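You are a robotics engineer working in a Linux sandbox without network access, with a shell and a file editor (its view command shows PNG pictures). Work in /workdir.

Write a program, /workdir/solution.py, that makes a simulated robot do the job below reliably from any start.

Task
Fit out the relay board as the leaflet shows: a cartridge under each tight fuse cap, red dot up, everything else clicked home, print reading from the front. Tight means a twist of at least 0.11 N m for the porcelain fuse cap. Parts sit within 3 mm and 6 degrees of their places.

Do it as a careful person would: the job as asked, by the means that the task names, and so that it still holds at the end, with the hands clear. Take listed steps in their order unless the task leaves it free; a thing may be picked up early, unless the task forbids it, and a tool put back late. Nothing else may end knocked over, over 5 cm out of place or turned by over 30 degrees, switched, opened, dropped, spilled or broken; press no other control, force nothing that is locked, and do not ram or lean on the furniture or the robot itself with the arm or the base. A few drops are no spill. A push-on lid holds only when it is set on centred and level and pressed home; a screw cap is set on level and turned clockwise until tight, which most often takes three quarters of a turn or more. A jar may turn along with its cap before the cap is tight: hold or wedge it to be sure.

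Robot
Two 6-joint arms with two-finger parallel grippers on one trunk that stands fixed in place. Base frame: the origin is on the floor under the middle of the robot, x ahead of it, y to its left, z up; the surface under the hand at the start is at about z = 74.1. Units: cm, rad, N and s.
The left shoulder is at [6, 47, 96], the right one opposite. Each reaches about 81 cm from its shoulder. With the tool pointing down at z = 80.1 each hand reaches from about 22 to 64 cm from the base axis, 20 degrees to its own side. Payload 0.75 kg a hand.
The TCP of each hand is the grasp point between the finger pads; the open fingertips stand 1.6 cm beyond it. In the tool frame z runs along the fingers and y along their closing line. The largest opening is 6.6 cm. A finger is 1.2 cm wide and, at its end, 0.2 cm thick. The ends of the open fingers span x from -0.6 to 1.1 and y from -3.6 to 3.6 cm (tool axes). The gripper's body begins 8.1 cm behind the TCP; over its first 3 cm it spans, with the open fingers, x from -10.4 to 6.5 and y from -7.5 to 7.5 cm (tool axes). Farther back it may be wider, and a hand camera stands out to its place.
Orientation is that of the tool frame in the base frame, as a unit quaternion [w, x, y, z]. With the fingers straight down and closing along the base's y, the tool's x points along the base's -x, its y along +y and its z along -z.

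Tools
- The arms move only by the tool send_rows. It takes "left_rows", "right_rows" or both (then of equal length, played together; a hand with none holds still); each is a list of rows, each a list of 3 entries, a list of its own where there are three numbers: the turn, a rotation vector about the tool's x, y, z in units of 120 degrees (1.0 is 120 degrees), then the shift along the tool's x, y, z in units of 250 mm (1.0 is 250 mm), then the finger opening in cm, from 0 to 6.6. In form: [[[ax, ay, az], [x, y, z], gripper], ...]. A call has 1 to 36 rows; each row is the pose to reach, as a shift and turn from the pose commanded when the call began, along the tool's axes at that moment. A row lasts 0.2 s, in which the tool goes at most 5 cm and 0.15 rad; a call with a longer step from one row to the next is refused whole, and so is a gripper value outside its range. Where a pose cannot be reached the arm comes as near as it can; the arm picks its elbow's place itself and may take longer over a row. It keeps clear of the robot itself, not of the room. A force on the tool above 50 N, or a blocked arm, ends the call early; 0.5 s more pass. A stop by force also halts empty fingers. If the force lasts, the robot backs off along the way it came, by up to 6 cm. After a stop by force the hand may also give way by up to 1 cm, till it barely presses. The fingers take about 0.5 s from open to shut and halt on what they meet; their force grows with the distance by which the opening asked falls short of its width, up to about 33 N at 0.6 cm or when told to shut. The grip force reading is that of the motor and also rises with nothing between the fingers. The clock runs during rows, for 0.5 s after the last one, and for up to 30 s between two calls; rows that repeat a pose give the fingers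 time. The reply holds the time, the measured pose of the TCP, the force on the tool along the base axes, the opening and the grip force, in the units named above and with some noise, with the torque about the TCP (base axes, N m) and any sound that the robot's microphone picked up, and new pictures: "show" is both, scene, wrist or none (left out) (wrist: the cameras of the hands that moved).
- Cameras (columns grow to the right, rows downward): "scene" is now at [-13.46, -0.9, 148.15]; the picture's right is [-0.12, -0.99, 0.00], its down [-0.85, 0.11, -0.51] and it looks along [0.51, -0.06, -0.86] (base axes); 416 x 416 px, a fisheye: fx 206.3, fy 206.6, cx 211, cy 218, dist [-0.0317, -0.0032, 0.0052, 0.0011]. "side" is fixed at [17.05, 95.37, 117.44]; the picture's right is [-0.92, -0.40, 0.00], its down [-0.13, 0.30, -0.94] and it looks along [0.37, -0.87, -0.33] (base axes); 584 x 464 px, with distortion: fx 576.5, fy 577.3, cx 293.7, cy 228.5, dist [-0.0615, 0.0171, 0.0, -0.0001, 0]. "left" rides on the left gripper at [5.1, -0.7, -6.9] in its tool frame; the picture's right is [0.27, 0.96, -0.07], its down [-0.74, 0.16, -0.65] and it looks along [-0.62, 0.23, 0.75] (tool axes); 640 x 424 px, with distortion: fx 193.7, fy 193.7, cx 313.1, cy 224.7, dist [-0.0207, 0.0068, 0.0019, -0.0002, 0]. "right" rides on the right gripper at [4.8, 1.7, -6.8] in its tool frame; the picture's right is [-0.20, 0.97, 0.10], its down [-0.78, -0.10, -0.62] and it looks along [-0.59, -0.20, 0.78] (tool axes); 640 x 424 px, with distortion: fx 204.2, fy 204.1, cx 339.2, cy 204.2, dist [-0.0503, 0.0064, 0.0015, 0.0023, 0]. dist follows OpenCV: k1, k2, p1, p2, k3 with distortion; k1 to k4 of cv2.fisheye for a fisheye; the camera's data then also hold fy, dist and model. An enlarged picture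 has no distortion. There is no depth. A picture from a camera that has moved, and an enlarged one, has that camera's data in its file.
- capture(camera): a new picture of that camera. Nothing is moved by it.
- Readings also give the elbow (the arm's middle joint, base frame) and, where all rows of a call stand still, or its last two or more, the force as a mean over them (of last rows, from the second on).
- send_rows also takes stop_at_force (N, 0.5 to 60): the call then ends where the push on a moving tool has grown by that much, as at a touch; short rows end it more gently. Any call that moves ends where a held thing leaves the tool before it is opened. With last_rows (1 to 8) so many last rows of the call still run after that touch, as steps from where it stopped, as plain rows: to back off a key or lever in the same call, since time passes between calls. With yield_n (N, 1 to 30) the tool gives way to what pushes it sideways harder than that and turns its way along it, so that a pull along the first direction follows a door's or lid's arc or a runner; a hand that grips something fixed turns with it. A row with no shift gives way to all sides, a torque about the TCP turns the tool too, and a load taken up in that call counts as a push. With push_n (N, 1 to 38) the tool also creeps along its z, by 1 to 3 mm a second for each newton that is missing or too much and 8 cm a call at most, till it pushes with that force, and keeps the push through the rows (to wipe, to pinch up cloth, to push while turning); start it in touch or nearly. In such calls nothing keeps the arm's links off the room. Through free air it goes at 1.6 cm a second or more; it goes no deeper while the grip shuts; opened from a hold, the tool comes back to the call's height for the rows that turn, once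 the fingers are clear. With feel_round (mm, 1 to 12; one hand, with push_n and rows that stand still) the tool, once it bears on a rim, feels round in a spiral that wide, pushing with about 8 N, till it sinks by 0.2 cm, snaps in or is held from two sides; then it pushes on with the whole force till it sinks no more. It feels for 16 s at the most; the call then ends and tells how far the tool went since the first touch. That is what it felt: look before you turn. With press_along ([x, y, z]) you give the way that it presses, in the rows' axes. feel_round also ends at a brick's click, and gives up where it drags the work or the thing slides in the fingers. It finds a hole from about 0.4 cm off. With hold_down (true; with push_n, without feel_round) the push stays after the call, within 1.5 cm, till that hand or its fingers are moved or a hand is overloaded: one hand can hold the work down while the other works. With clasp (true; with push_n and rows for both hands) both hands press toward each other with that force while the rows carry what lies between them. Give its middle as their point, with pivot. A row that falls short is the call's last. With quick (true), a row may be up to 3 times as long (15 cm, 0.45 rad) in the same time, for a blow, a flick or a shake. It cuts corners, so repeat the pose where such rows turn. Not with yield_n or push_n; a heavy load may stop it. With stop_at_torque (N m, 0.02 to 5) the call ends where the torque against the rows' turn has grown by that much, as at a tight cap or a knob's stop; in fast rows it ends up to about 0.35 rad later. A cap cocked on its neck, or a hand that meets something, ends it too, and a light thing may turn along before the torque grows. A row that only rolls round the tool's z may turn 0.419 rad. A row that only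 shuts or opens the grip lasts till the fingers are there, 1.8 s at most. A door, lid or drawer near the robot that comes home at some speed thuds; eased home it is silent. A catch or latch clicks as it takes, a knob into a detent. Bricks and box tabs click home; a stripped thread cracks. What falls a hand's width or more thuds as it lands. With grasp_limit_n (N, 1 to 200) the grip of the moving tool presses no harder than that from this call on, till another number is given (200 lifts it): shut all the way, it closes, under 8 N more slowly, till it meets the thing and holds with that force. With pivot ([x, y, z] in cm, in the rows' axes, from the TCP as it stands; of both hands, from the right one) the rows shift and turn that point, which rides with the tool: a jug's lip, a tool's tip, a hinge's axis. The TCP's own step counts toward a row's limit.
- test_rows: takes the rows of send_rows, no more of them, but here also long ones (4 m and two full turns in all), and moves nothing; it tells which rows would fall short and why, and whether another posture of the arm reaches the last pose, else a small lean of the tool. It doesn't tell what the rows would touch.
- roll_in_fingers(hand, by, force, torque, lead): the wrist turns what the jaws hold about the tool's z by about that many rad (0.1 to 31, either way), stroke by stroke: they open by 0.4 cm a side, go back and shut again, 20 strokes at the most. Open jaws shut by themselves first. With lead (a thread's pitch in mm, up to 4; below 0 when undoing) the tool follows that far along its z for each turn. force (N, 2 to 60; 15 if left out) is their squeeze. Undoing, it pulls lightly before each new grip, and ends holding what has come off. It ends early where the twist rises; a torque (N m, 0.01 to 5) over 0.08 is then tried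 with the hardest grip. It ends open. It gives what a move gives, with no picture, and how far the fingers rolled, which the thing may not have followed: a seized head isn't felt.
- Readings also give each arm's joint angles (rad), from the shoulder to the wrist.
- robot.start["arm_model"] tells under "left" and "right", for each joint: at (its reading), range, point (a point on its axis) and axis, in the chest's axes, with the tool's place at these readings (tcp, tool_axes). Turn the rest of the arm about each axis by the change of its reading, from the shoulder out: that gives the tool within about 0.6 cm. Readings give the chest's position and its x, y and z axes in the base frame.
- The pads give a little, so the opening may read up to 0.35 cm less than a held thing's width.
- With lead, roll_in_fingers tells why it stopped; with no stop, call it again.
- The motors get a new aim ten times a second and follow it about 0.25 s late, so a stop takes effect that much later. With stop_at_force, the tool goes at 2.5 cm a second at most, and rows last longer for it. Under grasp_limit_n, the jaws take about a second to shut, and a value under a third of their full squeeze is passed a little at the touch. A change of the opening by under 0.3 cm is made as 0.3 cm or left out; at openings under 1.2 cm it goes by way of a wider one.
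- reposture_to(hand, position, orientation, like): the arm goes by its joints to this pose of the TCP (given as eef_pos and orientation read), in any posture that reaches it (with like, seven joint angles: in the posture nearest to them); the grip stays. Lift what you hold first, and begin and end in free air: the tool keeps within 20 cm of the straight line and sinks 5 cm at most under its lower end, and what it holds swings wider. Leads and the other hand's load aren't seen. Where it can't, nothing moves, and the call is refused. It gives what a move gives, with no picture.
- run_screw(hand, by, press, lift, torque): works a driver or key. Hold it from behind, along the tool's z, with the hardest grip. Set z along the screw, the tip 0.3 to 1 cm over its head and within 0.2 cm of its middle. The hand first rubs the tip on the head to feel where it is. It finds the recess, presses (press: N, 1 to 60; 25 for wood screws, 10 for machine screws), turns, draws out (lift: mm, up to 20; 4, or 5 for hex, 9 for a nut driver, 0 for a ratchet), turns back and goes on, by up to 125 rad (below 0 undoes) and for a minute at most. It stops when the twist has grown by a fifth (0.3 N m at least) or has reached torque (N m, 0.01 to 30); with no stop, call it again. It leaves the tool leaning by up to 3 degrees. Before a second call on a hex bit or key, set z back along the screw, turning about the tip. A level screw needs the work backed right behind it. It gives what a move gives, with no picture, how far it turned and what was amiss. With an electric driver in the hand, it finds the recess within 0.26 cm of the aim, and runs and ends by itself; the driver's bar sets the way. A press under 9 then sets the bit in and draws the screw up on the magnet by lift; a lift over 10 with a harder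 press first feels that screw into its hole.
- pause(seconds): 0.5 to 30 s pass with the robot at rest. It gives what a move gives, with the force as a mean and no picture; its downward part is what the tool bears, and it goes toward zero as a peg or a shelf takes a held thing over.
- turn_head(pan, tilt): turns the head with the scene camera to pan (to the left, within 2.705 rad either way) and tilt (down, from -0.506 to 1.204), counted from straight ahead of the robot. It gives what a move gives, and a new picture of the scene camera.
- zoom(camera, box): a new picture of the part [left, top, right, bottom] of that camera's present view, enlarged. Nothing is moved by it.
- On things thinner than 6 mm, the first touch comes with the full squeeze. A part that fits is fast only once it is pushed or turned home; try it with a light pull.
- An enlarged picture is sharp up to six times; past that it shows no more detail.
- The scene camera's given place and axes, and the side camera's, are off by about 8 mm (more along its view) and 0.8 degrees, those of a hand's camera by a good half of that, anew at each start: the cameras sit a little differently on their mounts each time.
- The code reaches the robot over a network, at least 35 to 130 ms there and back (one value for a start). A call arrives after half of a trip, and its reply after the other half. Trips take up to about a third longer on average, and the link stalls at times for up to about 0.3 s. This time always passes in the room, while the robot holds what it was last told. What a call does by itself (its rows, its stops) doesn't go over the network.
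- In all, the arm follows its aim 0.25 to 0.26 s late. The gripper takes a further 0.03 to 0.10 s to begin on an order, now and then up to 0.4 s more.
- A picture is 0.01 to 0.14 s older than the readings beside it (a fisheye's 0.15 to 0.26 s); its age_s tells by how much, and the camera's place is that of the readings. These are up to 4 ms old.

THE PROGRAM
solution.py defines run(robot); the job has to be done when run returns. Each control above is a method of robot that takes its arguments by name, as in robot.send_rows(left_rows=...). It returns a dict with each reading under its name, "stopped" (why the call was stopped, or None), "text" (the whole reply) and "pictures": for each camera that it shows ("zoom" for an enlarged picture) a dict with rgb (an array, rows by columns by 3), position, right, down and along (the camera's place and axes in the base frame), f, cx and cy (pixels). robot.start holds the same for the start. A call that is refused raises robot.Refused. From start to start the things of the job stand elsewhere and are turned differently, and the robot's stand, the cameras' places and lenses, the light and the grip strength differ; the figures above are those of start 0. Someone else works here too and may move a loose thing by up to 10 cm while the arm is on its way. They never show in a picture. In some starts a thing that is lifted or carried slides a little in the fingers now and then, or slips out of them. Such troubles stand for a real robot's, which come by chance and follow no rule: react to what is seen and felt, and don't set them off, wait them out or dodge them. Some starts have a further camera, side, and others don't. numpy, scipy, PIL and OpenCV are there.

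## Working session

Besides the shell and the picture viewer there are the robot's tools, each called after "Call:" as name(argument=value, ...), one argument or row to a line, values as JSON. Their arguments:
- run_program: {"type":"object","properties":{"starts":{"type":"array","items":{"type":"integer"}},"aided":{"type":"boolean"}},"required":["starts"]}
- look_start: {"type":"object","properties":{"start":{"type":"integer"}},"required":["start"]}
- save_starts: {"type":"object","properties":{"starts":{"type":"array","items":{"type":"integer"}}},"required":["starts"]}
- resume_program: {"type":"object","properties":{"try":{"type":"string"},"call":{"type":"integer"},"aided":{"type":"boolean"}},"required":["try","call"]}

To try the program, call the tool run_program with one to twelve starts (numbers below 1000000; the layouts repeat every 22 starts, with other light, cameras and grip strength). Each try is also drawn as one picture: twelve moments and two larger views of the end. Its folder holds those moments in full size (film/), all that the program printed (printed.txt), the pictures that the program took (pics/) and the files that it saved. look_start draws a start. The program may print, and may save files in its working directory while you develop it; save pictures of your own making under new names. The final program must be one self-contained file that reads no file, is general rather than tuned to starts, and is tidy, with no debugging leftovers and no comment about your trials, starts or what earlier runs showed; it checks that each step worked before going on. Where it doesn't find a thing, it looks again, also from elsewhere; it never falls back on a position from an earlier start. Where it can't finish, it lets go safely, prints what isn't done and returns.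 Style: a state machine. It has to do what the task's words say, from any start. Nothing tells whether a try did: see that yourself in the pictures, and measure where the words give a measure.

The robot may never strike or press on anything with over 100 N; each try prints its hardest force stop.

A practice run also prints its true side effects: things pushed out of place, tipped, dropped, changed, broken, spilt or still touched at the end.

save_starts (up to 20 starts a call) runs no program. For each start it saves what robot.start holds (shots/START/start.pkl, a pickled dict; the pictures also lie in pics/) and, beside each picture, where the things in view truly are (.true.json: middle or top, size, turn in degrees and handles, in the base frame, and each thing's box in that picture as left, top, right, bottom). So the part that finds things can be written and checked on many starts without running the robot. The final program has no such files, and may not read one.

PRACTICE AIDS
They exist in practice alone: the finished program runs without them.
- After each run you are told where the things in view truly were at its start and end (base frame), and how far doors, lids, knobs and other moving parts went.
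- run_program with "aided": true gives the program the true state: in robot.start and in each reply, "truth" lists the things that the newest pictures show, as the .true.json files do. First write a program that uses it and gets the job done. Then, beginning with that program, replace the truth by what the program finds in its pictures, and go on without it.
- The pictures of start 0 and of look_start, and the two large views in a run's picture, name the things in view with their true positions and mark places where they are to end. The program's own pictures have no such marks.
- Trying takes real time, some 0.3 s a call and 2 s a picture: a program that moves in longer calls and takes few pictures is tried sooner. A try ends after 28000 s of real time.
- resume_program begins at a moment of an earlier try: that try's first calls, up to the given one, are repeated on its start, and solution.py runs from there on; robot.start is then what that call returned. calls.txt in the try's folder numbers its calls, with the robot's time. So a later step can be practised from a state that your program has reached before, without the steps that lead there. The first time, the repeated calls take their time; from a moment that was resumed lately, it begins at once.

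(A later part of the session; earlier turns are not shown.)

```bash
cd /workdir && grep "inspect\|survey\|missing\|ident\|seen\|SETB\|VERD\|search\|doubt\|take\|carry\|Error" runs/040_start59/log.txt | cut -c1-120 | head -36
```

```text
   #1 capture: taken
   #2 capture: taken
#791 t1484 r1060 inspect duct cover stage right cost 9.47 tilt 25 [ 59.52 -18.68]
  seen 1.43 [0.1 -0.6 0.0 0.0 -0.0 -0.0] lean 0
#794 t1498 r1067 survey
 missing []
#805 t1504 r1081 inspect duct cover stage right cost 9.56 tilt 25 [ 59.56 -18.63]
  seen 1.48 [-0.5 -0.2 0.0 -0.0 -0.0 0.1] lean 0
#807 t1518 r1087 take
#812 t1525 r1091 carry
#823 t1545 r1109 inspect duct cover fit left cost 1.44 tilt 5 [32.  0.]
  seen 1.39 [-0.3 -0.1 -0.0 0.0 0.0 -0.1] lean 0
#826 t1558 r1117 take
#831 t1565 r1121 carry
  VERDICT duct cover ok [-0.14  0.32 -0.78 -0.37 -0.66 -0.33] 0.63 True
#861 t1604 r1159 inspect duct cover drag right cost 13.50 tilt 36 [ 63.92 -16.25]
  seen 1.66 [-0.2 -0.6 0.0 -0.0 -0.0 -0.1] lean 0
#869 t1627 r1172 survey
 missing []
#880 t1632 r1184 inspect duct cover fit right cost 7.80 tilt 25 [ 53.3  -21.07]
  seen 1.35 [0.1 0.3 -0.0 0.0 -0.0 -0.0] lean 0
#882 t1645 r1189 take
#886 t1651 r1193 carry
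  VERDICT duct cover ok [ 0.    0.19  0.17 -0.04  0.4   0.31] 0.65 True
#921 t1692 r1232 inspect green terminal block fit left cost 1.41 tilt 0 [45.73 45.83]
  seen 1.71 [3.4 0.4 0.0 0.0 -0.0 0.3] lean 0
#924 t1703 r1238 take
#931 t1712 r1243 carry
  VERDICT green terminal block ok [ 0.05  0.15  0.63 -0.06  0.15  0.01] 0.91 True
#949 t1742 r1265 inspect orange terminal block fit left cost 1.32 tilt 10 [26.44 37.79]
  seen 1.82 [2.4 1.8 0.0 -0.0 0.0 0.2] lean 0
#951 t1745 r1268 take
#958 t1754 r1272 carry
  VERDICT orange terminal block ok [ 0.11  0.06 -0.24 -0.24  0.13 -0.05] 0.80 True
```

```bash
cd /workdir && cat > tmp/e3.py <<'E'
import sys;sys.path.insert(0,'/workdir/dev')
from ed import *
edfun('g','end_grasps','''
def end_grasps(kind, arms):
    """Grasps on the foot and the top of a part that lies on its side."""
    middle, height, pads = kind.shape.middle, kind.shape.high[2], PAD + (0, 0, 0.8 if kind.is_slender else 0.3)
    return [Grasp(arm, pose(middle, (0, 0, roll * DEG)) @ turn(x=side * np.pi / 2) @ pose(-pads), height, 3.0)
            for arm, roll, side in itertools.product(arms, range(0, 360, 15), (-1, 1))]
''')
from lib import *
S=module();print([(k.name[:8],round(float(k.shape.low[2]),2)) for k in S.Bench().kinds])
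E
python tmp/e3.py; python dev/build.py dev/dbg.py dev/only.py dev/aim.py 037_start59:832
```

```text
[('fuse car', -0.04), ('fuse cap', 0.07), ('contact ', 0.02), ('timer', 1.21), ('blue rel', 0.0), ('orange r', 0.0), ('duct cov', -0.02), ('green te', 0.1), ('orange t', 0.1)]
```

Call:
resume_program(
  try="036_start59",
  call=838,
)

```text
start 59: the program ran to its end; ended at 2185 s after 188 calls; force stops 0; side effects: none; picture: runs/041_start59/film.png
truly, at the start (base frame, cm): fuse cartridge middle [52.9, 31.8, 76.6], turned -87.0 degrees; fuse cartridge middle [53.7, 36.6, 76.6], turned -92.0 degrees; fuse cartridge middle [64.4, 39.4, 76.6], turned -129.0 degrees; porcelain fuse cap middle [65.8, 33.7, 76.2], turned -89.0 degrees; porcelain fuse cap middle [59.5, 35.5, 76.2], turned -33.0 degrees; porcelain fuse cap middle [57.1, 50.7, 76.2], turned 10.0 degrees; blue plug-in relay middle [35.1, 27.4, 76.2], turned -65.0 degrees; orange plug-in relay middle [39.1, 32.0, 76.2], turned -94.0 degrees; orange plug-in relay middle [44.2, -14.0, 76.2], turned 131.0 degrees; blue plug-in relay middle [44.2, 32.7, 76.2], turned -114.0 degrees; plug-in timer middle [31.4, 20.0, 77.4], turned 64.0 degrees; plug-in timer middle [31.6, -14.7, 77.4], turned -115.0 degrees; auxiliary contact block middle [51.1, -13.6, 76.0], turned -65.0 degrees; green terminal block middle [45.3, 46.2, 75.7], turned 88.0 degrees; orange terminal block middle [25.9, 38.0, 75.7], turned 109.0 degrees; duct cover middle [59.3, -18.7, 74.8], turned -96.0 degrees
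truly, at the end (base frame, cm): porcelain fuse cap middle [57.0, 23.6, 79.6], turned -54.0 degrees; porcelain fuse cap middle [58.3, 12.1, 79.6], turned -28.0 degrees; porcelain fuse cap middle [57.7, 17.9, 79.6], turned 44.0 degrees; blue plug-in relay middle [48.9, 22.7, 78.3], turned -84.0 degrees; orange plug-in relay middle [49.5, 17.6, 78.3], turned -84.0 degrees; orange plug-in relay middle [50.1, 12.4, 78.3], turned -84.0 degrees; blue plug-in relay middle [50.6, 7.3, 78.3], turned -84.0 degrees; plug-in timer middle [59.6, -0.7, 79.6], turned -84.0 degrees; plug-in timer middle [51.6, -1.6, 79.6], turned -84.0 degrees; auxiliary contact block middle [59.0, 6.0, 83.1], turned -84.0 degrees; green terminal block middle [45.3, 46.2, 75.7], turned 88.0 degrees; orange terminal block middle [25.9, 38.0, 75.7], turned 109.0 degrees; duct cover middle [43.7, 16.8, 77.8], turned -84.0 degrees; duct cover middle [45.3, 2.5, 77.8], turned -84.0 degrees; link plug middle [37.1, 53.6, 76.8], turned -97.0 degrees; link plug middle [41.2, 55.1, 76.8], turned -84.0 degrees
The relay board is fitted out.
```

```bash
cd /workdir && grep "inspect\|survey\|missing\|ident\|seen\|SETB\|VERD\|search\|doubt\|hold\|Error" runs/041_start59/log.txt | cut -c1-120 | head -36
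```

```text
#847 t1592 r7 inspect duct cover drag right cost 29.16 tilt 48 [ 66.96 -10.45]
  seen 1.08 [-15.0 -5.4 0.0 0.0 -0.0 2.0] lean 0
  ident 0.87 duct cover [ 66.96 -10.45  74.75] [70.64 -9.01 75.91] lean 2
  seen 0.28 [0.5 0.0 2.4 0.2 0.6 0.5] sure, lean 1
#855 t1622 r49 survey
 missing [('duct cover', np.int64(1))]
#866 t1656 r76 search
  ident 1.44 duct cover [62.48 -9.74 75.72] [ 63.27 -15.33  75.55] lean 82
  ident 1.45 duct cover [ 64.52 -16.03  75.72] [ 63.3  -15.35  75.51] lean 81
  ident 1.03 duct cover [54.67  3.14 78.42] [56.    4.58 80.44] lean 34
  ident 0.22 duct cover [56.85 48.75 75.72] [57.03 51.94 75.37] lean 128
#888 t1834 r304 inspect duct cover tip right cost 14.17 tilt -0 [ 63.83 -15.37]
  seen 1.40 [-0.2 -0.6 0.1 0.0 0.0 -0.1] sure, lean 82
  hold [-0.1 0.2 -0.0 0.1 0.1 0.3] 0.08 0.12 w 0.76 1.09
  hold [-0.0 -0.1 0.1 0.0 0.0 0.0] 0.09 0.12 w 0.76 1.09
#916 t1913 r349 survey
 missing [('duct cover', np.int64(1))]
#927 t1920 r368 search
  ident 1.42 duct cover [ 30.11 -25.24  75.72] [ 30.94 -25.46  74.27] lean 179
  ident 1.11 duct cover [54.66  3.15 78.42] [53.81  5.37 79.13] lean 82
  ident 0.18 duct cover [56.85 48.74 75.72] [54.6  49.3  75.41] lean 88
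#942 t2038 r536 inspect duct cover tip right cost 14.69 tilt 35 [ 30.94 -25.48]
  seen 1.09 [-0.4 0.0 0.6 0.1 -0.1 -0.0] sure, lean 178
  hold [0.1 -0.4 -0.4 -0.1 -0.4 -0.3] 0.51 0.59 w 2.88 2.94
  hold [0.2 0.1 -0.2 -0.0 -0.3 -0.1] 0.47 0.54 w 2.88 2.94
#961 t2104 r580 survey
 missing []
#972 t2112 r592 inspect duct cover fit left cost 1.83 tilt 15 [30.12  3.01]
  seen 1.49 [-0.7 1.0 -0.0 -0.0 0.0 0.0] lean 0
  hold [2.2 1.0 -1.2 -0.1 -0.4 -0.6] 0.40 0.82 w 2.88 2.94
  hold [0.1 -0.2 -0.3 -0.0 -0.2 -0.0] 0.74 0.73 w 2.88 2.94
  hold [0.4 -0.1 -0.2 0.1 -4.8 0.1] 0.37 0.84 w 2.88 2.94
  VERDICT duct cover ok [-0.22 -0.32 -0.17  0.39 -0.02  0.07] 0.80 True
```

```bash
cd /workdir && python dev/build.py && awk 'length>120' solution.py | wc -l && (python -m pyflakes solution.py 2>&1 | head -5); wc -l solution.py; cp solution.py tmp/final_042.py; rm -rf tmp/src_042; cp -r src tmp/src_042
```

```text
0
python3.13: No module named pyflakes
2244 solution.py
```

Call:
run_program(
  starts=[69,70,71,72,73,74,75,76,77,78,79,80],
)

```text
start 69: the program ran to its end; ended at 1496 s after 887 calls; force stops 0; side effects: none; picture: runs/042_start69/film.png
truly, at the start (base frame, cm): fuse cartridge middle [49.3, 33.9, 75.9], turned -99.0 degrees; fuse cartridge middle [55.5, 28.7, 75.9], turned -87.0 degrees; fuse cartridge middle [58.9, 46.5, 75.9], turned -43.0 degrees; porcelain fuse cap middle [62.7, 31.0, 75.5], turned -82.0 degrees; porcelain fuse cap middle [71.3, 37.7, 75.5], turned -52.0 degrees; porcelain fuse cap middle [49.8, 49.2, 75.5], turned -1.0 degrees; blue plug-in relay middle [40.0, 24.3, 75.5], turned -76.0 degrees; orange plug-in relay middle [28.8, 34.5, 75.5], turned -86.0 degrees; orange plug-in relay middle [48.0, 27.9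, 75.5], turned -78.0 degrees; blue plug-in relay middle [58.4, 40.2, 75.5], turned -66.0 degrees; plug-in timer middle [32.7, -15.7, 76.7], turned -61.0 degrees; plug-in timer middle [35.1, -22.0, 76.7], turned -100.0 degrees; auxiliary contact block middle [54.9, -16.5, 75.3], turned -78.0 degrees; green terminal block middle [29.6, 39.8, 75.0], turned -81.0 degrees; orange terminal block middle [39.4, 41.4, 75.0], turned -129.0 degrees; duct cover middle [63.4, -21.8, 74.1], turned -78.0 degrees
truly, at the end (base frame, cm): fuse cartridge middle [60.2, 10.2, 77.8], turned -168.0 degrees; fuse cartridge middle [59.6, 15.9, 77.8], turned -127.0 degrees; fuse cartridge middle [59.1, 21.5, 77.8], turned -67.0 degrees; porcelain fuse cap middle [59.7, 15.9, 78.8], turned 109.0 degrees; porcelain fuse cap middle [59.1, 21.6, 78.8], turned -171.0 degrees; porcelain fuse cap middle [60.2, 10.2, 78.8], turned 150.0 degrees; blue plug-in relay middle [52.5, 5.5, 77.6], turned -85.0 degrees; orange plug-in relay middle [52.0, 10.6, 77.6], turned -85.0 degrees; orange plug-in relay middle [51.5, 15.7, 77.6], turned -85.0 degrees; blue plug-in relay middle [51.1, 20.8, 77.6], turned -85.0 degrees; plug-in timer middle [53.4, -3.4, 78.8], turned -85.0 degrees; plug-in timer middle [61.4, -2.6, 78.8], turned -85.0 degrees; auxiliary contact block middle [60.8, 4.0, 82.3], turned -84.0 degrees; green terminal block middle [41.9, 15.2, 76.5], turned -84.0 degrees; orange terminal block middle [43.3, 0.9, 76.5], turned -85.0 degrees; duct cover middle [45.8, 15.0, 77.1], turned -84.0 degrees
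The relay board is fitted out.

start 70: the program ran to its end; ended at 1475 s after 876 calls; force stops 0; side effects: none; picture: runs/042_start70/film.png
truly, at the start (base frame, cm): fuse cartridge middle [53.7, 26.7, 75.9], turned -97.0 degrees; fuse cartridge middle [56.5, 34.1, 75.9], turned -111.0 degrees; fuse cartridge middle [42.0, 44.5, 75.9], turned -112.0 degrees; porcelain fuse cap middle [60.0, 28.7, 75.4], turned -100.0 degrees; porcelain fuse cap middle [60.9, 35.7, 75.4], turned -68.0 degrees; porcelain fuse cap middle [61.3, 44.7, 75.4], turned -35.0 degrees; blue plug-in relay middle [37.1, 34.3, 75.4], turned -119.0 degrees; orange plug-in relay middle [31.3, 15.0, 75.4], turned -81.0 degrees; orange plug-in relay middle [40.2, 26.9, 75.4], turned -129.0 degrees; blue plug-in relay middle [45.1, 34.6, 75.4], turned -89.0 degrees; plug-in timer middle [42.8, -15.1, 76.8], turned -80.0 degrees; plug-in timer middle [47.5, -26.1, 76.8], turned -80.0 degrees; auxiliary contact block middle [50.4, -16.5, 75.2], turned -127.0 degrees; green terminal block middle [49.9, 28.3, 74.9], turned -105.0 degrees; orange terminal block middle [47.5, 43.1, 74.9], turned -85.0 degrees; duct cover middle [58.3, -23.9, 74.0], turned -81.0 degrees
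truly, at the end (base frame, cm): fuse cartridge middle [59.4, 20.8, 77.9], turned -140.0 degrees; fuse cartridge middle [59.6, 8.7, 77.9], turned -170.0 degrees; fuse cartridge middle [59.5, 14.8, 77.9], turned 159.0 degrees; porcelain fuse cap middle [59.5, 14.7, 79.0], turned -89.0 degrees; porcelain fuse cap middle [59.6, 8.7, 79.0], turned 5.0 degrees; porcelain fuse cap middle [59.4, 20.8, 79.0], turned -5.0 degrees; blue plug-in relay middle [51.0, 4.3, 77.7], turned -89.0 degrees; orange plug-in relay middle [50.9, 9.8, 77.7], turned -89.0 degrees; orange plug-in relay middle [50.8, 15.2, 77.7], turned -89.0 degrees; blue plug-in relay middle [50.7, 20.7, 77.7], turned -89.0 degrees; plug-in timer middle [59.8, -5.0, 79.0], turned -89.0 degrees; plug-in timer middle [51.2, -5.2, 79.0], turned -89.0 degrees; auxiliary contact block middle [59.7, 2.1, 82.7], turned -91.0 degrees; green terminal block middle [40.6, 15.4, 76.5], turned -89.0 degrees; orange terminal block middle [40.9, 0.2, 76.5], turned -89.0 degrees; duct cover middle [44.7, 15.0, 77.1], turned 91.0 degrees
The relay board is fitted out.

start 71: the program ran to its end; ended at 1698 s after 914 calls; force stops 0; side effects: none; picture: runs/042_start71/film.png
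truly, at the start (base frame, cm): fuse cartridge middle [56.5, 27.6, 75.8], turned -105.0 degrees; fuse cartridge middle [48.4, 31.1, 75.8], turned -102.0 degrees; fuse cartridge middle [53.3, 31.8, 75.8], turned -99.0 degrees; porcelain fuse cap middle [64.0, 26.9, 75.3], turned -69.0 degrees; porcelain fuse cap middle [61.6, 32.2, 75.3], turned -57.0 degrees; porcelain fuse cap middle [63.8, 41.9, 75.3], turned -43.0 degrees; blue plug-in relay middle [33.6, 26.5, 75.3], turned -108.0 degrees; orange plug-in relay middle [33.1, 19.4, 75.3], turned -56.0 degrees; orange plug-in relay middle [43.5, 25.8, 75.3], turned -117.0 degrees; blue plug-in relay middle [42.6, 31.2, 75.3], turned -54.0 degrees; plug-in timer middle [28.5, -2.6, 76.7], turned -79.0 degrees; plug-in timer middle [41.2, -17.7, 76.7], turned -109.0 degrees; auxiliary contact block middle [49.7, -19.6, 75.1], turned -74.0 degrees; green terminal block middle [36.5, 40.7, 74.8], turned -89.0 degrees; orange terminal block middle [57.1, 42.2, 74.8], turned -131.0 degrees; duct cover middle [58.1, -21.0, 73.9], turned -109.0 degrees
truly, at the end (base frame, cm): fuse cartridge middle [58.7, 13.1, 77.9], turned -134.0 degrees; fuse cartridge middle [58.7, 6.9, 77.9], turned -177.0 degrees; fuse cartridge middle [58.6, 19.3, 77.9], turned -143.0 degrees; porcelain fuse cap middle [58.6, 19.3, 78.9], turned 31.0 degrees; porcelain fuse cap middle [58.7, 13.1, 78.9], turned -42.0 degrees; porcelain fuse cap middle [58.8, 6.9, 78.9], turned -53.0 degrees; blue plug-in relay middle [49.9, 19.2, 77.6], turned -89.0 degrees; orange plug-in relay middle [50.0, 13.6, 77.6], turned -89.0 degrees; orange plug-in relay middle [50.0, 8.1, 77.6], turned -89.0 degrees; blue plug-in relay middle [50.1, 2.6, 77.6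], turned -89.0 degrees; plug-in timer middle [50.2, -7.0, 79.0], turned -89.0 degrees; plug-in timer middle [59.0, -6.9, 79.0], turned -89.0 degrees; auxiliary contact block middle [58.9, 0.3, 82.7], turned -89.0 degrees; green terminal block middle [39.6, 13.9, 76.4], turned -89.0 degrees; orange terminal block middle [39.8, -1.5, 76.4], turned -89.0 degrees; duct cover middle [43.7, 13.4, 77.1], turned -89.0 degrees
The relay board is fitted out.

start 72: the program ran to its end; ended at 1634 s after 966 calls; force stops 0; side effects: none; picture: runs/042_start72/film.png
truly, at the start (base frame, cm): fuse cartridge middle [45.0, 27.2, 76.6], turned -82.0 degrees; fuse cartridge middle [55.7, 27.2, 76.6], turned -77.0 degrees; fuse cartridge middle [51.4, 46.6, 76.6], turned -54.0 degrees; porcelain fuse cap middle [68.5, 25.9, 76.1], turned -89.0 degrees; porcelain fuse cap middle [59.8, 34.5, 76.1], turned -69.0 degrees; porcelain fuse cap middle [70.7, 35.1, 76.1], turned -14.0 degrees; blue plug-in relay middle [30.1, 21.8, 76.1], turned -117.0 degrees; orange plug-in relay middle [39.2, 31.1, 76.1], turned -78.0 degrees; orange plug-in relay middle [51.0, 27.7, 76.1], turned -79.0 degrees; blue plug-in relay middle [51.4, 36.8, 76.1], turned -71.0 degrees; plug-in timer middle [32.2, -6.9, 77.5], turned -61.0 degrees; plug-in timer middle [36.0, -26.7, 77.5], turned -76.0 degrees; auxiliary contact block middle [46.2, -20.3, 75.9], turned -122.0 degrees; green terminal block middle [34.6, 32.9, 75.5], turned -93.0 degrees; orange terminal block middle [41.6, 39.5, 75.5], turned -120.0 degrees; duct cover middle [57.8, -17.5, 74.6], turned -71.0 degrees
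truly, at the end (base frame, cm): fuse cartridge middle [60.8, 9.6, 78.7], turned 176.0 degrees; fuse cartridge middle [60.0, 22.3, 78.7], turned -103.0 degrees; fuse cartridge middle [60.4, 15.9, 78.7], turned -126.0 degrees; porcelain fuse cap middle [60.0, 22.3, 79.8], turned -169.0 degrees; porcelain fuse cap middle [60.8, 9.6, 79.8], turned -107.0 degrees; porcelain fuse cap middle [60.4, 15.9, 79.8], turned -111.0 degrees; blue plug-in relay middle [52.2, 4.7, 78.5], turned -86.0 degrees; orange plug-in relay middle [51.4, 16.0, 78.4], turned -86.0 degrees; orange plug-in relay middle [51.8, 10.4, 78.4], turned -86.0 degrees; blue plug-in relay middle [51.1, 21.7, 78.5], turned -86.0 degrees; plug-in timer middle [52.8, -5.2, 79.8], turned -87.0 degrees; plug-in timer middle [61.7, -4.6, 79.8], turned -87.0 degrees; auxiliary contact block middle [61.3, 2.8, 83.7], turned -86.0 degrees; green terminal block middle [40.8, 15.7, 77.3], turned -86.0 degrees; orange terminal block middle [41.8, 0.0, 77.3], turned -87.0 degrees; duct cover middle [45.0, 15.5, 77.9], turned 94.0 degrees
The relay board is fitted out.

start 73: the program ran to its end; ended at 1573 s after 927 calls; force stops 0; side effects: none; picture: runs/042_start73/film.png
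truly, at the start (base frame, cm): fuse cartridge middle [54.5, 25.3, 75.8], turned -106.0 degrees; fuse cartridge middle [55.3, 30.7, 75.8], turned -114.0 degrees; fuse cartridge middle [46.8, 32.4, 75.8], turned -96.0 degrees; porcelain fuse cap middle [63.4, 23.5, 75.4], turned -90.0 degrees; porcelain fuse cap middle [63.1, 31.2, 75.4], turned -78.0 degrees; porcelain fuse cap middle [64.5, 41.3, 75.4], turned -36.0 degrees; blue plug-in relay middle [31.3, 20.2, 75.4], turned -76.0 degrees; orange plug-in relay middle [32.5, 30.3, 75.4], turned -95.0 degrees; orange plug-in relay middle [40.3, 24.0, 75.4], turned -76.0 degrees; blue plug-in relay middle [47.4, 26.1, 75.4], turned -120.0 degrees; plug-in timer middle [31.4, -15.9, 76.7], turned -70.0 degrees; plug-in timer middle [39.0, -31.9, 76.7], turned -72.0 degrees; auxiliary contact block middle [47.4, -19.6, 75.1], turned -107.0 degrees; green terminal block middle [43.7, 41.5, 74.8], turned -50.0 degrees; orange terminal block middle [54.3, 36.5, 74.8], turned -119.0 degrees; duct cover middle [58.4, -27.3, 73.9], turned -67.0 degrees
truly, at the end (base frame, cm): fuse cartridge middle [60.0, 16.8, 77.9], turned -136.0 degrees; fuse cartridge middle [59.9, 10.6, 77.9], turned -160.0 degrees; fuse cartridge middle [59.9, 4.4, 77.9], turned -155.0 degrees; porcelain fuse cap middle [60.0, 10.6, 79.0], turned 149.0 degrees; porcelain fuse cap middle [60.0, 16.8, 79.0], turned 91.0 degrees; porcelain fuse cap middle [60.0, 4.4, 79.0], turned 87.0 degrees; blue plug-in relay middle [51.2, 16.9, 77.7], turned -90.0 degrees; orange plug-in relay middle [51.1, 5.7, 77.7], turned -90.0 degrees; orange plug-in relay middle [51.2, 11.3, 77.7], turned -90.0 degrees; blue plug-in relay middle [51.1, 0.1, 77.7],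 turned -90.0 degrees; plug-in timer middle [59.9, -9.7, 79.0], turned -90.0 degrees; plug-in timer middle [51.0, -9.6, 79.0], turned -90.0 degrees; auxiliary contact block middle [59.9, -2.4, 82.8], turned -90.0 degrees; green terminal block middle [40.6, 11.8, 76.5], turned -90.0 degrees; orange terminal block middle [40.6, -3.9, 76.5], turned -91.0 degrees; duct cover middle [44.8, 11.2, 77.1], turned -90.0 degrees
The relay board is fitted out.

start 74: the program ran to its end; ended at 1576 s after 930 calls; force stops 0; side effects: none; picture: runs/042_start74/film.png
truly, at the start (base frame, cm): fuse cartridge middle [50.9, 19.3, 76.1], turned -60.0 degrees; fuse cartridge middle [56.1, 19.4, 76.1], turned -103.0 degrees; fuse cartridge middle [45.1, 38.8, 76.1], turned -123.0 degrees; porcelain fuse cap middle [63.4, 19.8, 75.6], turned -83.0 degrees; porcelain fuse cap middle [62.1, 26.0, 75.6], turned -78.0 degrees; porcelain fuse cap middle [68.5, 36.4, 75.6], turned -33.0 degrees; blue plug-in relay middle [56.2, 41.4, 75.6], turned 168.0 degrees; orange plug-in relay middle [48.8, 29.7, 75.6], turned -84.0 degrees; orange plug-in relay middle [48.2, -27.6, 75.6], turned 69.0 degrees; blue plug-in relay middle [34.1, 21.1, 75.6], turned -107.0 degrees; plug-in timer middle [32.8, -8.0, 76.9], turned -84.0 degrees; plug-in timer middle [37.7, 27.2, 76.9], turned -1.0 degrees; auxiliary contact block middle [47.6, -17.6, 75.4], turned -98.0 degrees; green terminal block middle [46.4, 24.9, 75.1], turned 22.0 degrees; orange terminal block middle [32.2, 16.4, 75.1], turned 12.0 degrees; duct cover middle [56.9, -32.7, 74.2], turned -91.0 degrees
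truly, at the end (base frame, cm): fuse cartridge middle [60.0, 8.0, 78.1], turned 13.0 degrees; fuse cartridge middle [60.3, 14.0, 78.1], turned -137.0 degrees; fuse cartridge middle [59.6, 2.0, 78.1], turned 142.0 degrees; porcelain fuse cap middle [60.0, 8.0, 79.1], turned -3.0 degrees; porcelain fuse cap middle [59.6, 2.1, 79.1], turned -86.0 degrees; porcelain fuse cap middle [60.3, 13.9, 79.1], turned -16.0 degrees; blue plug-in relay middle [50.9, -1.7, 77.8], turned -93.0 degrees; orange plug-in relay middle [51.5, 9.1, 77.9], turned -93.0 degrees; orange plug-in relay middle [51.3, 3.8, 77.8], turned -93.0 degrees; blue plug-in relay middle [51.9, 14.4, 77.8], turned -93.0 degrees; plug-in timer middle [58.9, -11.3, 79.1], turned -93.0 degrees; plug-in timer middle [50.5, -10.8, 79.1], turned -94.0 degrees; auxiliary contact block middle [59.3, -4.4, 82.7], turned -94.0 degrees; green terminal block middle [41.6, 10.0, 76.7], turned -93.0 degrees; orange terminal block middle [40.8, -4.8, 76.7], turned -93.0 degrees; duct cover middle [45.5, 9.3, 77.3], turned -93.0 degrees
The relay board is fitted out.

start 75: the program ran to its end; ended at 1521 s after 931 calls; force stops 0; side effects: none; picture: runs/042_start75/film.png
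truly, at the start (base frame, cm): fuse cartridge middle [44.7, 32.1, 77.0], turned -86.0 degrees; fuse cartridge middle [54.3, 32.5, 77.0], turned -71.0 degrees; fuse cartridge middle [50.9, 46.1, 77.0], turned -107.0 degrees; porcelain fuse cap middle [60.8, 33.5, 76.5], turned -116.0 degrees; porcelain fuse cap middle [67.8, 38.2, 76.5], turned -10.0 degrees; porcelain fuse cap middle [61.8, 48.1, 76.5], turned -15.0 degrees; blue plug-in relay middle [37.9, 28.4, 76.5], turned -127.0 degrees; orange plug-in relay middle [37.2, 37.3, 76.5], turned -111.0 degrees; orange plug-in relay middle [49.0, 29.9, 76.5], turned -110.0 degrees; blue plug-in relay middle [42.1, 37.5, 76.5], turned -107.0 degrees; plug-in timer middle [31.1, -0.6, 77.8], turned -78.0 degrees; plug-in timer middle [46.7, -22.7, 77.8], turned -99.0 degrees; auxiliary contact block middle [50.4, -9.9, 76.2], turned -100.0 degrees; green terminal block middle [45.5, 43.6, 75.9], turned -109.0 degrees; orange terminal block middle [29.9, 30.5, 75.9], turned -103.0 degrees; duct cover middle [61.7, -17.2, 75.0], turned -60.0 degrees
truly, at the end (base frame, cm): fuse cartridge middle [60.1, 12.3, 79.0], turned -155.0 degrees; fuse cartridge middle [58.8, 24.6, 79.1], turned -96.0 degrees; fuse cartridge middle [59.4, 18.5, 79.0], turned -130.0 degrees; porcelain fuse cap middle [58.8, 24.7, 80.1], turned 101.0 degrees; porcelain fuse cap middle [60.1, 12.3, 80.1], turned -137.0 degrees; porcelain fuse cap middle [59.5, 18.5, 80.1], turned -100.0 degrees; blue plug-in relay middle [50.0, 23.8, 78.8], turned -84.0 degrees; orange plug-in relay middle [51.2, 12.6, 78.8], turned -84.0 degrees; orange plug-in relay middle [50.6, 18.2, 78.8], turned -84.0 degrees; blue plug-in relay middle [51.8, 7.1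, 78.8], turned -84.0 degrees; plug-in timer middle [52.9, -2.6, 80.1], turned -83.0 degrees; plug-in timer middle [61.6, -1.6, 80.1], turned -82.0 degrees; auxiliary contact block middle [60.9, 5.6, 83.9], turned -83.0 degrees; green terminal block middle [40.2, 17.4, 77.6], turned -84.0 degrees; orange terminal block middle [41.8, 2.0, 77.6], turned -84.0 degrees; duct cover middle [44.4, 17.4, 78.2], turned 96.0 degrees
The relay board is fitted out.

start 76: the program ran to its end; ended at 1742 s after 1058 calls; force stops 0; side effects: none; picture: runs/042_start76/film.png
truly, at the start (base frame, cm): fuse cartridge middle [45.2, 25.3, 77.1], turned -132.0 degrees; fuse cartridge middle [50.6, 22.0, 77.1], turned -75.0 degrees; fuse cartridge middle [54.4, 27.1, 77.1], turned -60.0 degrees; porcelain fuse cap middle [66.4, 22.1, 76.7], turned -95.0 degrees; porcelain fuse cap middle [64.6, 31.4, 76.7], turned -34.0 degrees; porcelain fuse cap middle [67.1, 39.8, 76.7], turned -19.0 degrees; blue plug-in relay middle [44.8, 19.8, 76.7], turned -111.0 degrees; orange plug-in relay middle [34.0, 11.9, 76.7], turned -28.0 degrees; orange plug-in relay middle [36.4, 26.3, 76.7], turned -61.0 degrees; blue plug-in relay middle [55.7, 22.9, 76.7], turned -66.0 degrees; plug-in timer middle [33.0, -11.4, 77.9], turned -67.0 degrees; plug-in timer middle [32.4, -22.4, 77.9], turned -137.0 degrees; auxiliary contact block middle [42.4, -18.6, 76.5], turned -57.0 degrees; green terminal block middle [49.4, 36.8, 76.2], turned -52.0 degrees; orange terminal block middle [30.1, 34.6, 76.2], turned -106.0 degrees; duct cover middle [58.3, -27.8, 75.4], turned -86.0 degrees
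truly, at the end (base frame, cm): fuse cartridge middle [58.4, 9.5, 79.0], turned 154.0 degrees; fuse cartridge middle [58.4, 15.1, 79.0], turned -105.0 degrees; fuse cartridge middle [58.2, 4.0, 79.0], turned 18.0 degrees; porcelain fuse cap middle [58.3, 9.5, 79.9], turned 72.0 degrees; porcelain fuse cap middle [58.3, 4.0, 79.9], turned 101.0 degrees; porcelain fuse cap middle [58.4, 15.1, 79.9], turned 163.0 degrees; blue plug-in relay middle [50.4, 0.2, 78.7], turned -91.0 degrees; orange plug-in relay middle [50.5, 10.2, 78.7], turned -91.0 degrees; orange plug-in relay middle [50.4, 5.2, 78.7], turned -90.0 degrees; blue plug-in relay middle [50.5, 15.2, 78.7], turned -91.0 degrees; plug-in timer middle [50.3, -8.4, 79.9], turned -91.0 degrees; plug-in timer middle [58.1, -8.5, 80.0], turned -91.0 degrees; auxiliary contact block middle [58.2, -2.0, 83.3], turned -91.0 degrees; green terminal block middle [41.2, 10.7, 77.7], turned -91.0 degrees; orange terminal block middle [41.0, -3.2, 77.7], turned -91.0 degrees; duct cover middle [44.8, 10.2, 78.2], turned -90.0 degrees
Setback: the hand does not get to its place
Setback: the duct cover is not between the fingers
The relay board is fitted out.

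start 77: the program ran to its end; ended at 1471 s after 877 calls; force stops 0; side effects: none; picture: runs/042_start77/film.png
truly, at the start (base frame, cm): fuse cartridge middle [53.4, 32.4, 77.3], turned -63.0 degrees; fuse cartridge middle [58.5, 37.8, 77.3], turned -68.0 degrees; fuse cartridge middle [49.0, 44.1, 77.3], turned -110.0 degrees; porcelain fuse cap middle [65.0, 26.9, 76.8], turned -117.0 degrees; porcelain fuse cap middle [64.7, 38.6, 76.8], turned -44.0 degrees; porcelain fuse cap middle [70.6, 44.9, 76.8], turned -54.0 degrees; blue plug-in relay middle [36.2, 25.9, 76.8], turned 39.0 degrees; orange plug-in relay middle [41.3, 31.8, 76.8], turned 133.0 degrees; orange plug-in relay middle [60.7, 30.0, 76.8], turned 12.0 degrees; blue plug-in relay middle [51.1, 38.3, 76.8], turned -93.0 degrees; plug-in timer middle [31.0, -3.6, 78.1], turned -63.0 degrees; plug-in timer middle [38.1, -11.1, 78.1], turned -90.0 degrees; auxiliary contact block middle [46.7, 30.8, 76.6], turned -111.0 degrees; green terminal block middle [49.0, -8.6, 76.3], turned -26.0 degrees; orange terminal block middle [45.2, 40.6, 76.3], turned 66.0 degrees; duct cover middle [45.8, -21.6, 75.4], turned -70.0 degrees
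truly, at the end (base frame, cm): fuse cartridge middle [60.3, 10.2, 79.3], turned -128.0 degrees; fuse cartridge middle [60.9, 16.3, 79.3], turned -132.0 degrees; fuse cartridge middle [61.4, 22.2, 79.3], turned -130.0 degrees; porcelain fuse cap middle [61.4, 22.2, 80.3], turned -145.0 degrees; porcelain fuse cap middle [60.3, 10.2, 80.3], turned -82.0 degrees; porcelain fuse cap middle [60.8, 16.2, 80.3], turned -157.0 degrees; blue plug-in relay middle [52.9, 23.0, 79.0], turned -95.0 degrees; orange plug-in relay middle [52.4, 17.6, 79.0], turned -95.0 degrees; orange plug-in relay middle [51.9, 12.2, 79.0], turned -95.0 degrees; blue plug-in relay middle [51.4, 6.8, 79.0], turned -95.0 degrees; plug-in timer middle [50.6, -2.6, 80.3], turned -95.0 degrees; plug-in timer middle [59.1, -3.3, 80.3], turned -95.0 degrees; auxiliary contact block middle [59.8, 3.7, 84.0], turned -94.0 degrees; green terminal block middle [42.3, 18.9, 77.9], turned -95.0 degrees; orange terminal block middle [41.0, 3.8, 77.9], turned -95.0 degrees; duct cover middle [46.3, 18.0, 78.5], turned 85.0 degrees
The relay board is fitted out.

start 78: the program ran to its end; ended at 2285 s after 1042 calls; force stops 0; side effects: none; picture: runs/042_start78/film.png
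truly, at the start (base frame, cm): fuse cartridge middle [45.9, 28.8, 77.1], turned -119.0 degrees; fuse cartridge middle [41.7, 38.1, 77.1], turned -36.0 degrees; fuse cartridge middle [49.4, 46.5, 77.1], turned -137.0 degrees; porcelain fuse cap middle [58.5, 29.7, 76.6], turned -69.0 degrees; porcelain fuse cap middle [67.5, 39.2, 76.6], turned -58.0 degrees; porcelain fuse cap middle [59.2, 36.5, 76.6], turned -12.0 degrees; blue plug-in relay middle [30.3, 24.3, 76.6], turned -71.0 degrees; orange plug-in relay middle [40.7, 27.2, 76.6], turned -101.0 degrees; orange plug-in relay middle [49.4, 32.3, 76.6], turned 84.0 degrees; blue plug-in relay middle [33.8, 42.6, 76.6], turned 31.0 degrees; plug-in timer middle [33.7, -6.0, 77.9], turned -104.0 degrees; plug-in timer middle [43.2, -23.6, 77.9], turned -73.0 degrees; auxiliary contact block middle [42.2, -16.2, 76.4], turned -84.0 degrees; green terminal block middle [37.7, 31.2, 76.1], turned 13.0 degrees; orange terminal block middle [39.0, 48.3, 76.1], turned -83.0 degrees; duct cover middle [57.4, -17.8, 75.2], turned -53.0 degrees
truly, at the end (base frame, cm): fuse cartridge middle [57.9, 22.3, 79.1], turned -145.0 degrees; fuse cartridge middle [58.9, 10.5, 79.1], turned -121.0 degrees; fuse cartridge middle [58.4, 16.4, 79.1], turned 151.0 degrees; porcelain fuse cap middle [58.0, 22.3, 80.1], turned 91.0 degrees; porcelain fuse cap middle [58.9, 10.5, 80.1], turned 137.0 degrees; porcelain fuse cap middle [58.4, 16.4, 80.1], turned 104.0 degrees; blue plug-in relay middle [49.6, 21.7, 78.8], turned -86.0 degrees; orange plug-in relay middle [50.4, 11.0, 78.8], turned -85.0 degrees; orange plug-in relay middle [50.0, 16.4, 78.8], turned -86.0 degrees; blue plug-in relay middle [50.8, 5.7, 78.8], turned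 -85.0 degrees; plug-in timer middle [29.6, -0.8, 76.6], turned 80.0 degrees; plug-in timer middle [59.9, -2.9, 80.2], turned -85.0 degrees; auxiliary contact block middle [59.4, 4.0, 83.7], turned -85.0 degrees; green terminal block middle [40.0, 15.9, 77.7], turned -85.0 degrees; orange terminal block middle [41.2, 1.1, 77.7], turned -85.0 degrees; duct cover middle [44.0, 15.7, 78.3], turned -86.0 degrees
Not done: timer 1 of 2.

start 79: the program ran to its end; ended at 1591 s after 889 calls; force stops 0; side effects: none; picture: runs/042_start79/film.png
truly, at the start (base frame, cm): fuse cartridge middle [51.5, 29.4, 77.3], turned -95.0 degrees; fuse cartridge middle [50.1, 37.1, 77.3], turned -132.0 degrees; fuse cartridge middle [47.1, 46.4, 77.3], turned -72.0 degrees; porcelain fuse cap middle [58.5, 28.2, 76.8], turned -76.0 degrees; porcelain fuse cap middle [58.9, 35.4, 76.8], turned -31.0 degrees; porcelain fuse cap middle [58.4, 41.1, 76.8], turned 15.0 degrees; blue plug-in relay middle [46.1, 28.0, 76.8], turned -83.0 degrees; orange plug-in relay middle [36.3, 26.5, 76.8], turned 122.0 degrees; orange plug-in relay middle [32.6, -5.5, 76.8], turned 115.0 degrees; blue plug-in relay middle [45.6, 33.7, 76.8], turned -70.0 degrees; plug-in timer middle [28.9, 29.8, 78.1], turned -64.0 degrees; plug-in timer middle [41.4, -24.5, 78.1], turned -80.0 degrees; auxiliary contact block middle [46.5, -15.3, 76.6], turned -93.0 degrees; green terminal block middle [31.9, 43.1, 76.3], turned 76.0 degrees; orange terminal block middle [35.6, 33.3, 76.3], turned 85.0 degrees; duct cover middle [58.5, -22.1, 75.4], turned -62.0 degrees
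truly, at the end (base frame, cm): fuse cartridge middle [57.9, 15.0, 79.2], turned -119.0 degrees; fuse cartridge middle [58.3, 9.2, 79.2], turned 158.0 degrees; fuse cartridge middle [57.4, 20.8, 79.2], turned -97.0 degrees; porcelain fuse cap middle [57.4, 20.8, 80.2], turned 95.0 degrees; porcelain fuse cap middle [57.8, 15.0, 80.2], turned 110.0 degrees; porcelain fuse cap middle [58.3, 9.2, 80.2], turned -98.0 degrees; blue plug-in relay middle [50.4, 4.4, 79.0], turned -85.0 degrees; orange plug-in relay middle [49.5, 15.0, 79.0], turned -85.0 degrees; orange plug-in relay middle [49.9, 9.7, 79.0], turned -85.0 degrees; blue plug-in relay middle [49.1, 20.2, 79.0], turned -85.0 degrees; plug-in timer middle [51.1, -4.7, 80.2], turned -85.0 degrees; plug-in timer middle [59.4, -4.0, 80.3], turned -86.0 degrees; auxiliary contact block middle [58.8, 2.8, 83.8], turned -85.0 degrees; green terminal block middle [39.7, 14.5, 77.9], turned -85.0 degrees; orange terminal block middle [40.9, -0.1, 77.9], turned -86.0 degrees; duct cover middle [43.6, 14.3, 78.5], turned 95.0 degrees
The relay board is fitted out.

start 80: the program ran to its end; ended at 1437 s after 871 calls; force stops 0; side effects: none; picture: runs/042_start80/film.png
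truly, at the start (base frame, cm): fuse cartridge middle [57.3, 25.2, 77.2], turned -82.0 degrees; fuse cartridge middle [55.7, 33.8, 77.2], turned -107.0 degrees; fuse cartridge middle [51.7, 43.4, 77.2], turned -57.0 degrees; porcelain fuse cap middle [62.0, 27.5, 76.7], turned -70.0 degrees; porcelain fuse cap middle [66.3, 34.3, 76.7], turned -74.0 degrees; porcelain fuse cap middle [71.9, 39.0, 76.7], turned 23.0 degrees; blue plug-in relay middle [33.5, 16.1, 76.7], turned -83.0 degrees; orange plug-in relay middle [34.8, 28.8, 76.7], turned -113.0 degrees; orange plug-in relay middle [47.2, 26.1, 76.7], turned -110.0 degrees; blue plug-in relay middle [40.7, 29.7, 76.7], turned -72.0 degrees; plug-in timer middle [32.9, -8.1, 78.0], turned -104.0 degrees; plug-in timer middle [40.3, -14.4, 78.0], turned -105.0 degrees; auxiliary contact block middle [49.2, -13.2, 76.5], turned -104.0 degrees; green terminal block middle [46.9, 34.5, 76.2], turned -46.0 degrees; orange terminal block middle [29.1, 35.4, 76.2], turned -53.0 degrees; duct cover middle [56.7, -19.0, 75.3], turned -103.0 degrees
truly, at the end (base frame, cm): fuse cartridge middle [58.8, 13.0, 79.2], turned -111.0 degrees; fuse cartridge middle [58.8, 7.1, 79.2], turned -179.0 degrees; fuse cartridge middle [58.8, 19.0, 79.2], turned -87.0 degrees; porcelain fuse cap middle [58.8, 13.0, 80.2], turned -4.0 degrees; porcelain fuse cap middle [58.8, 7.0, 80.2], turned -21.0 degrees; porcelain fuse cap middle [58.7, 19.0, 80.2], turned 120.0 degrees; blue plug-in relay middle [50.3, 2.9, 78.9], turned -90.0 degrees; orange plug-in relay middle [50.3, 8.2, 78.9], turned -90.0 degrees; orange plug-in relay middle [50.3, 13.6, 78.9], turned -90.0 degrees; blue plug-in relay middle [50.2, 19.0, 79.0],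 turned -90.0 degrees; plug-in timer middle [58.8, -6.5, 80.3], turned -90.0 degrees; plug-in timer middle [50.4, -6.5, 80.2], turned -90.0 degrees; auxiliary contact block middle [58.8, 0.5, 83.9], turned -89.0 degrees; green terminal block middle [40.2, 13.9, 77.8], turned -90.0 degrees; orange terminal block middle [40.2, -1.0, 77.8], turned -90.0 degrees; duct cover middle [44.2, 13.5, 78.4], turned -90.0 degrees
The relay board is fitted out.
```

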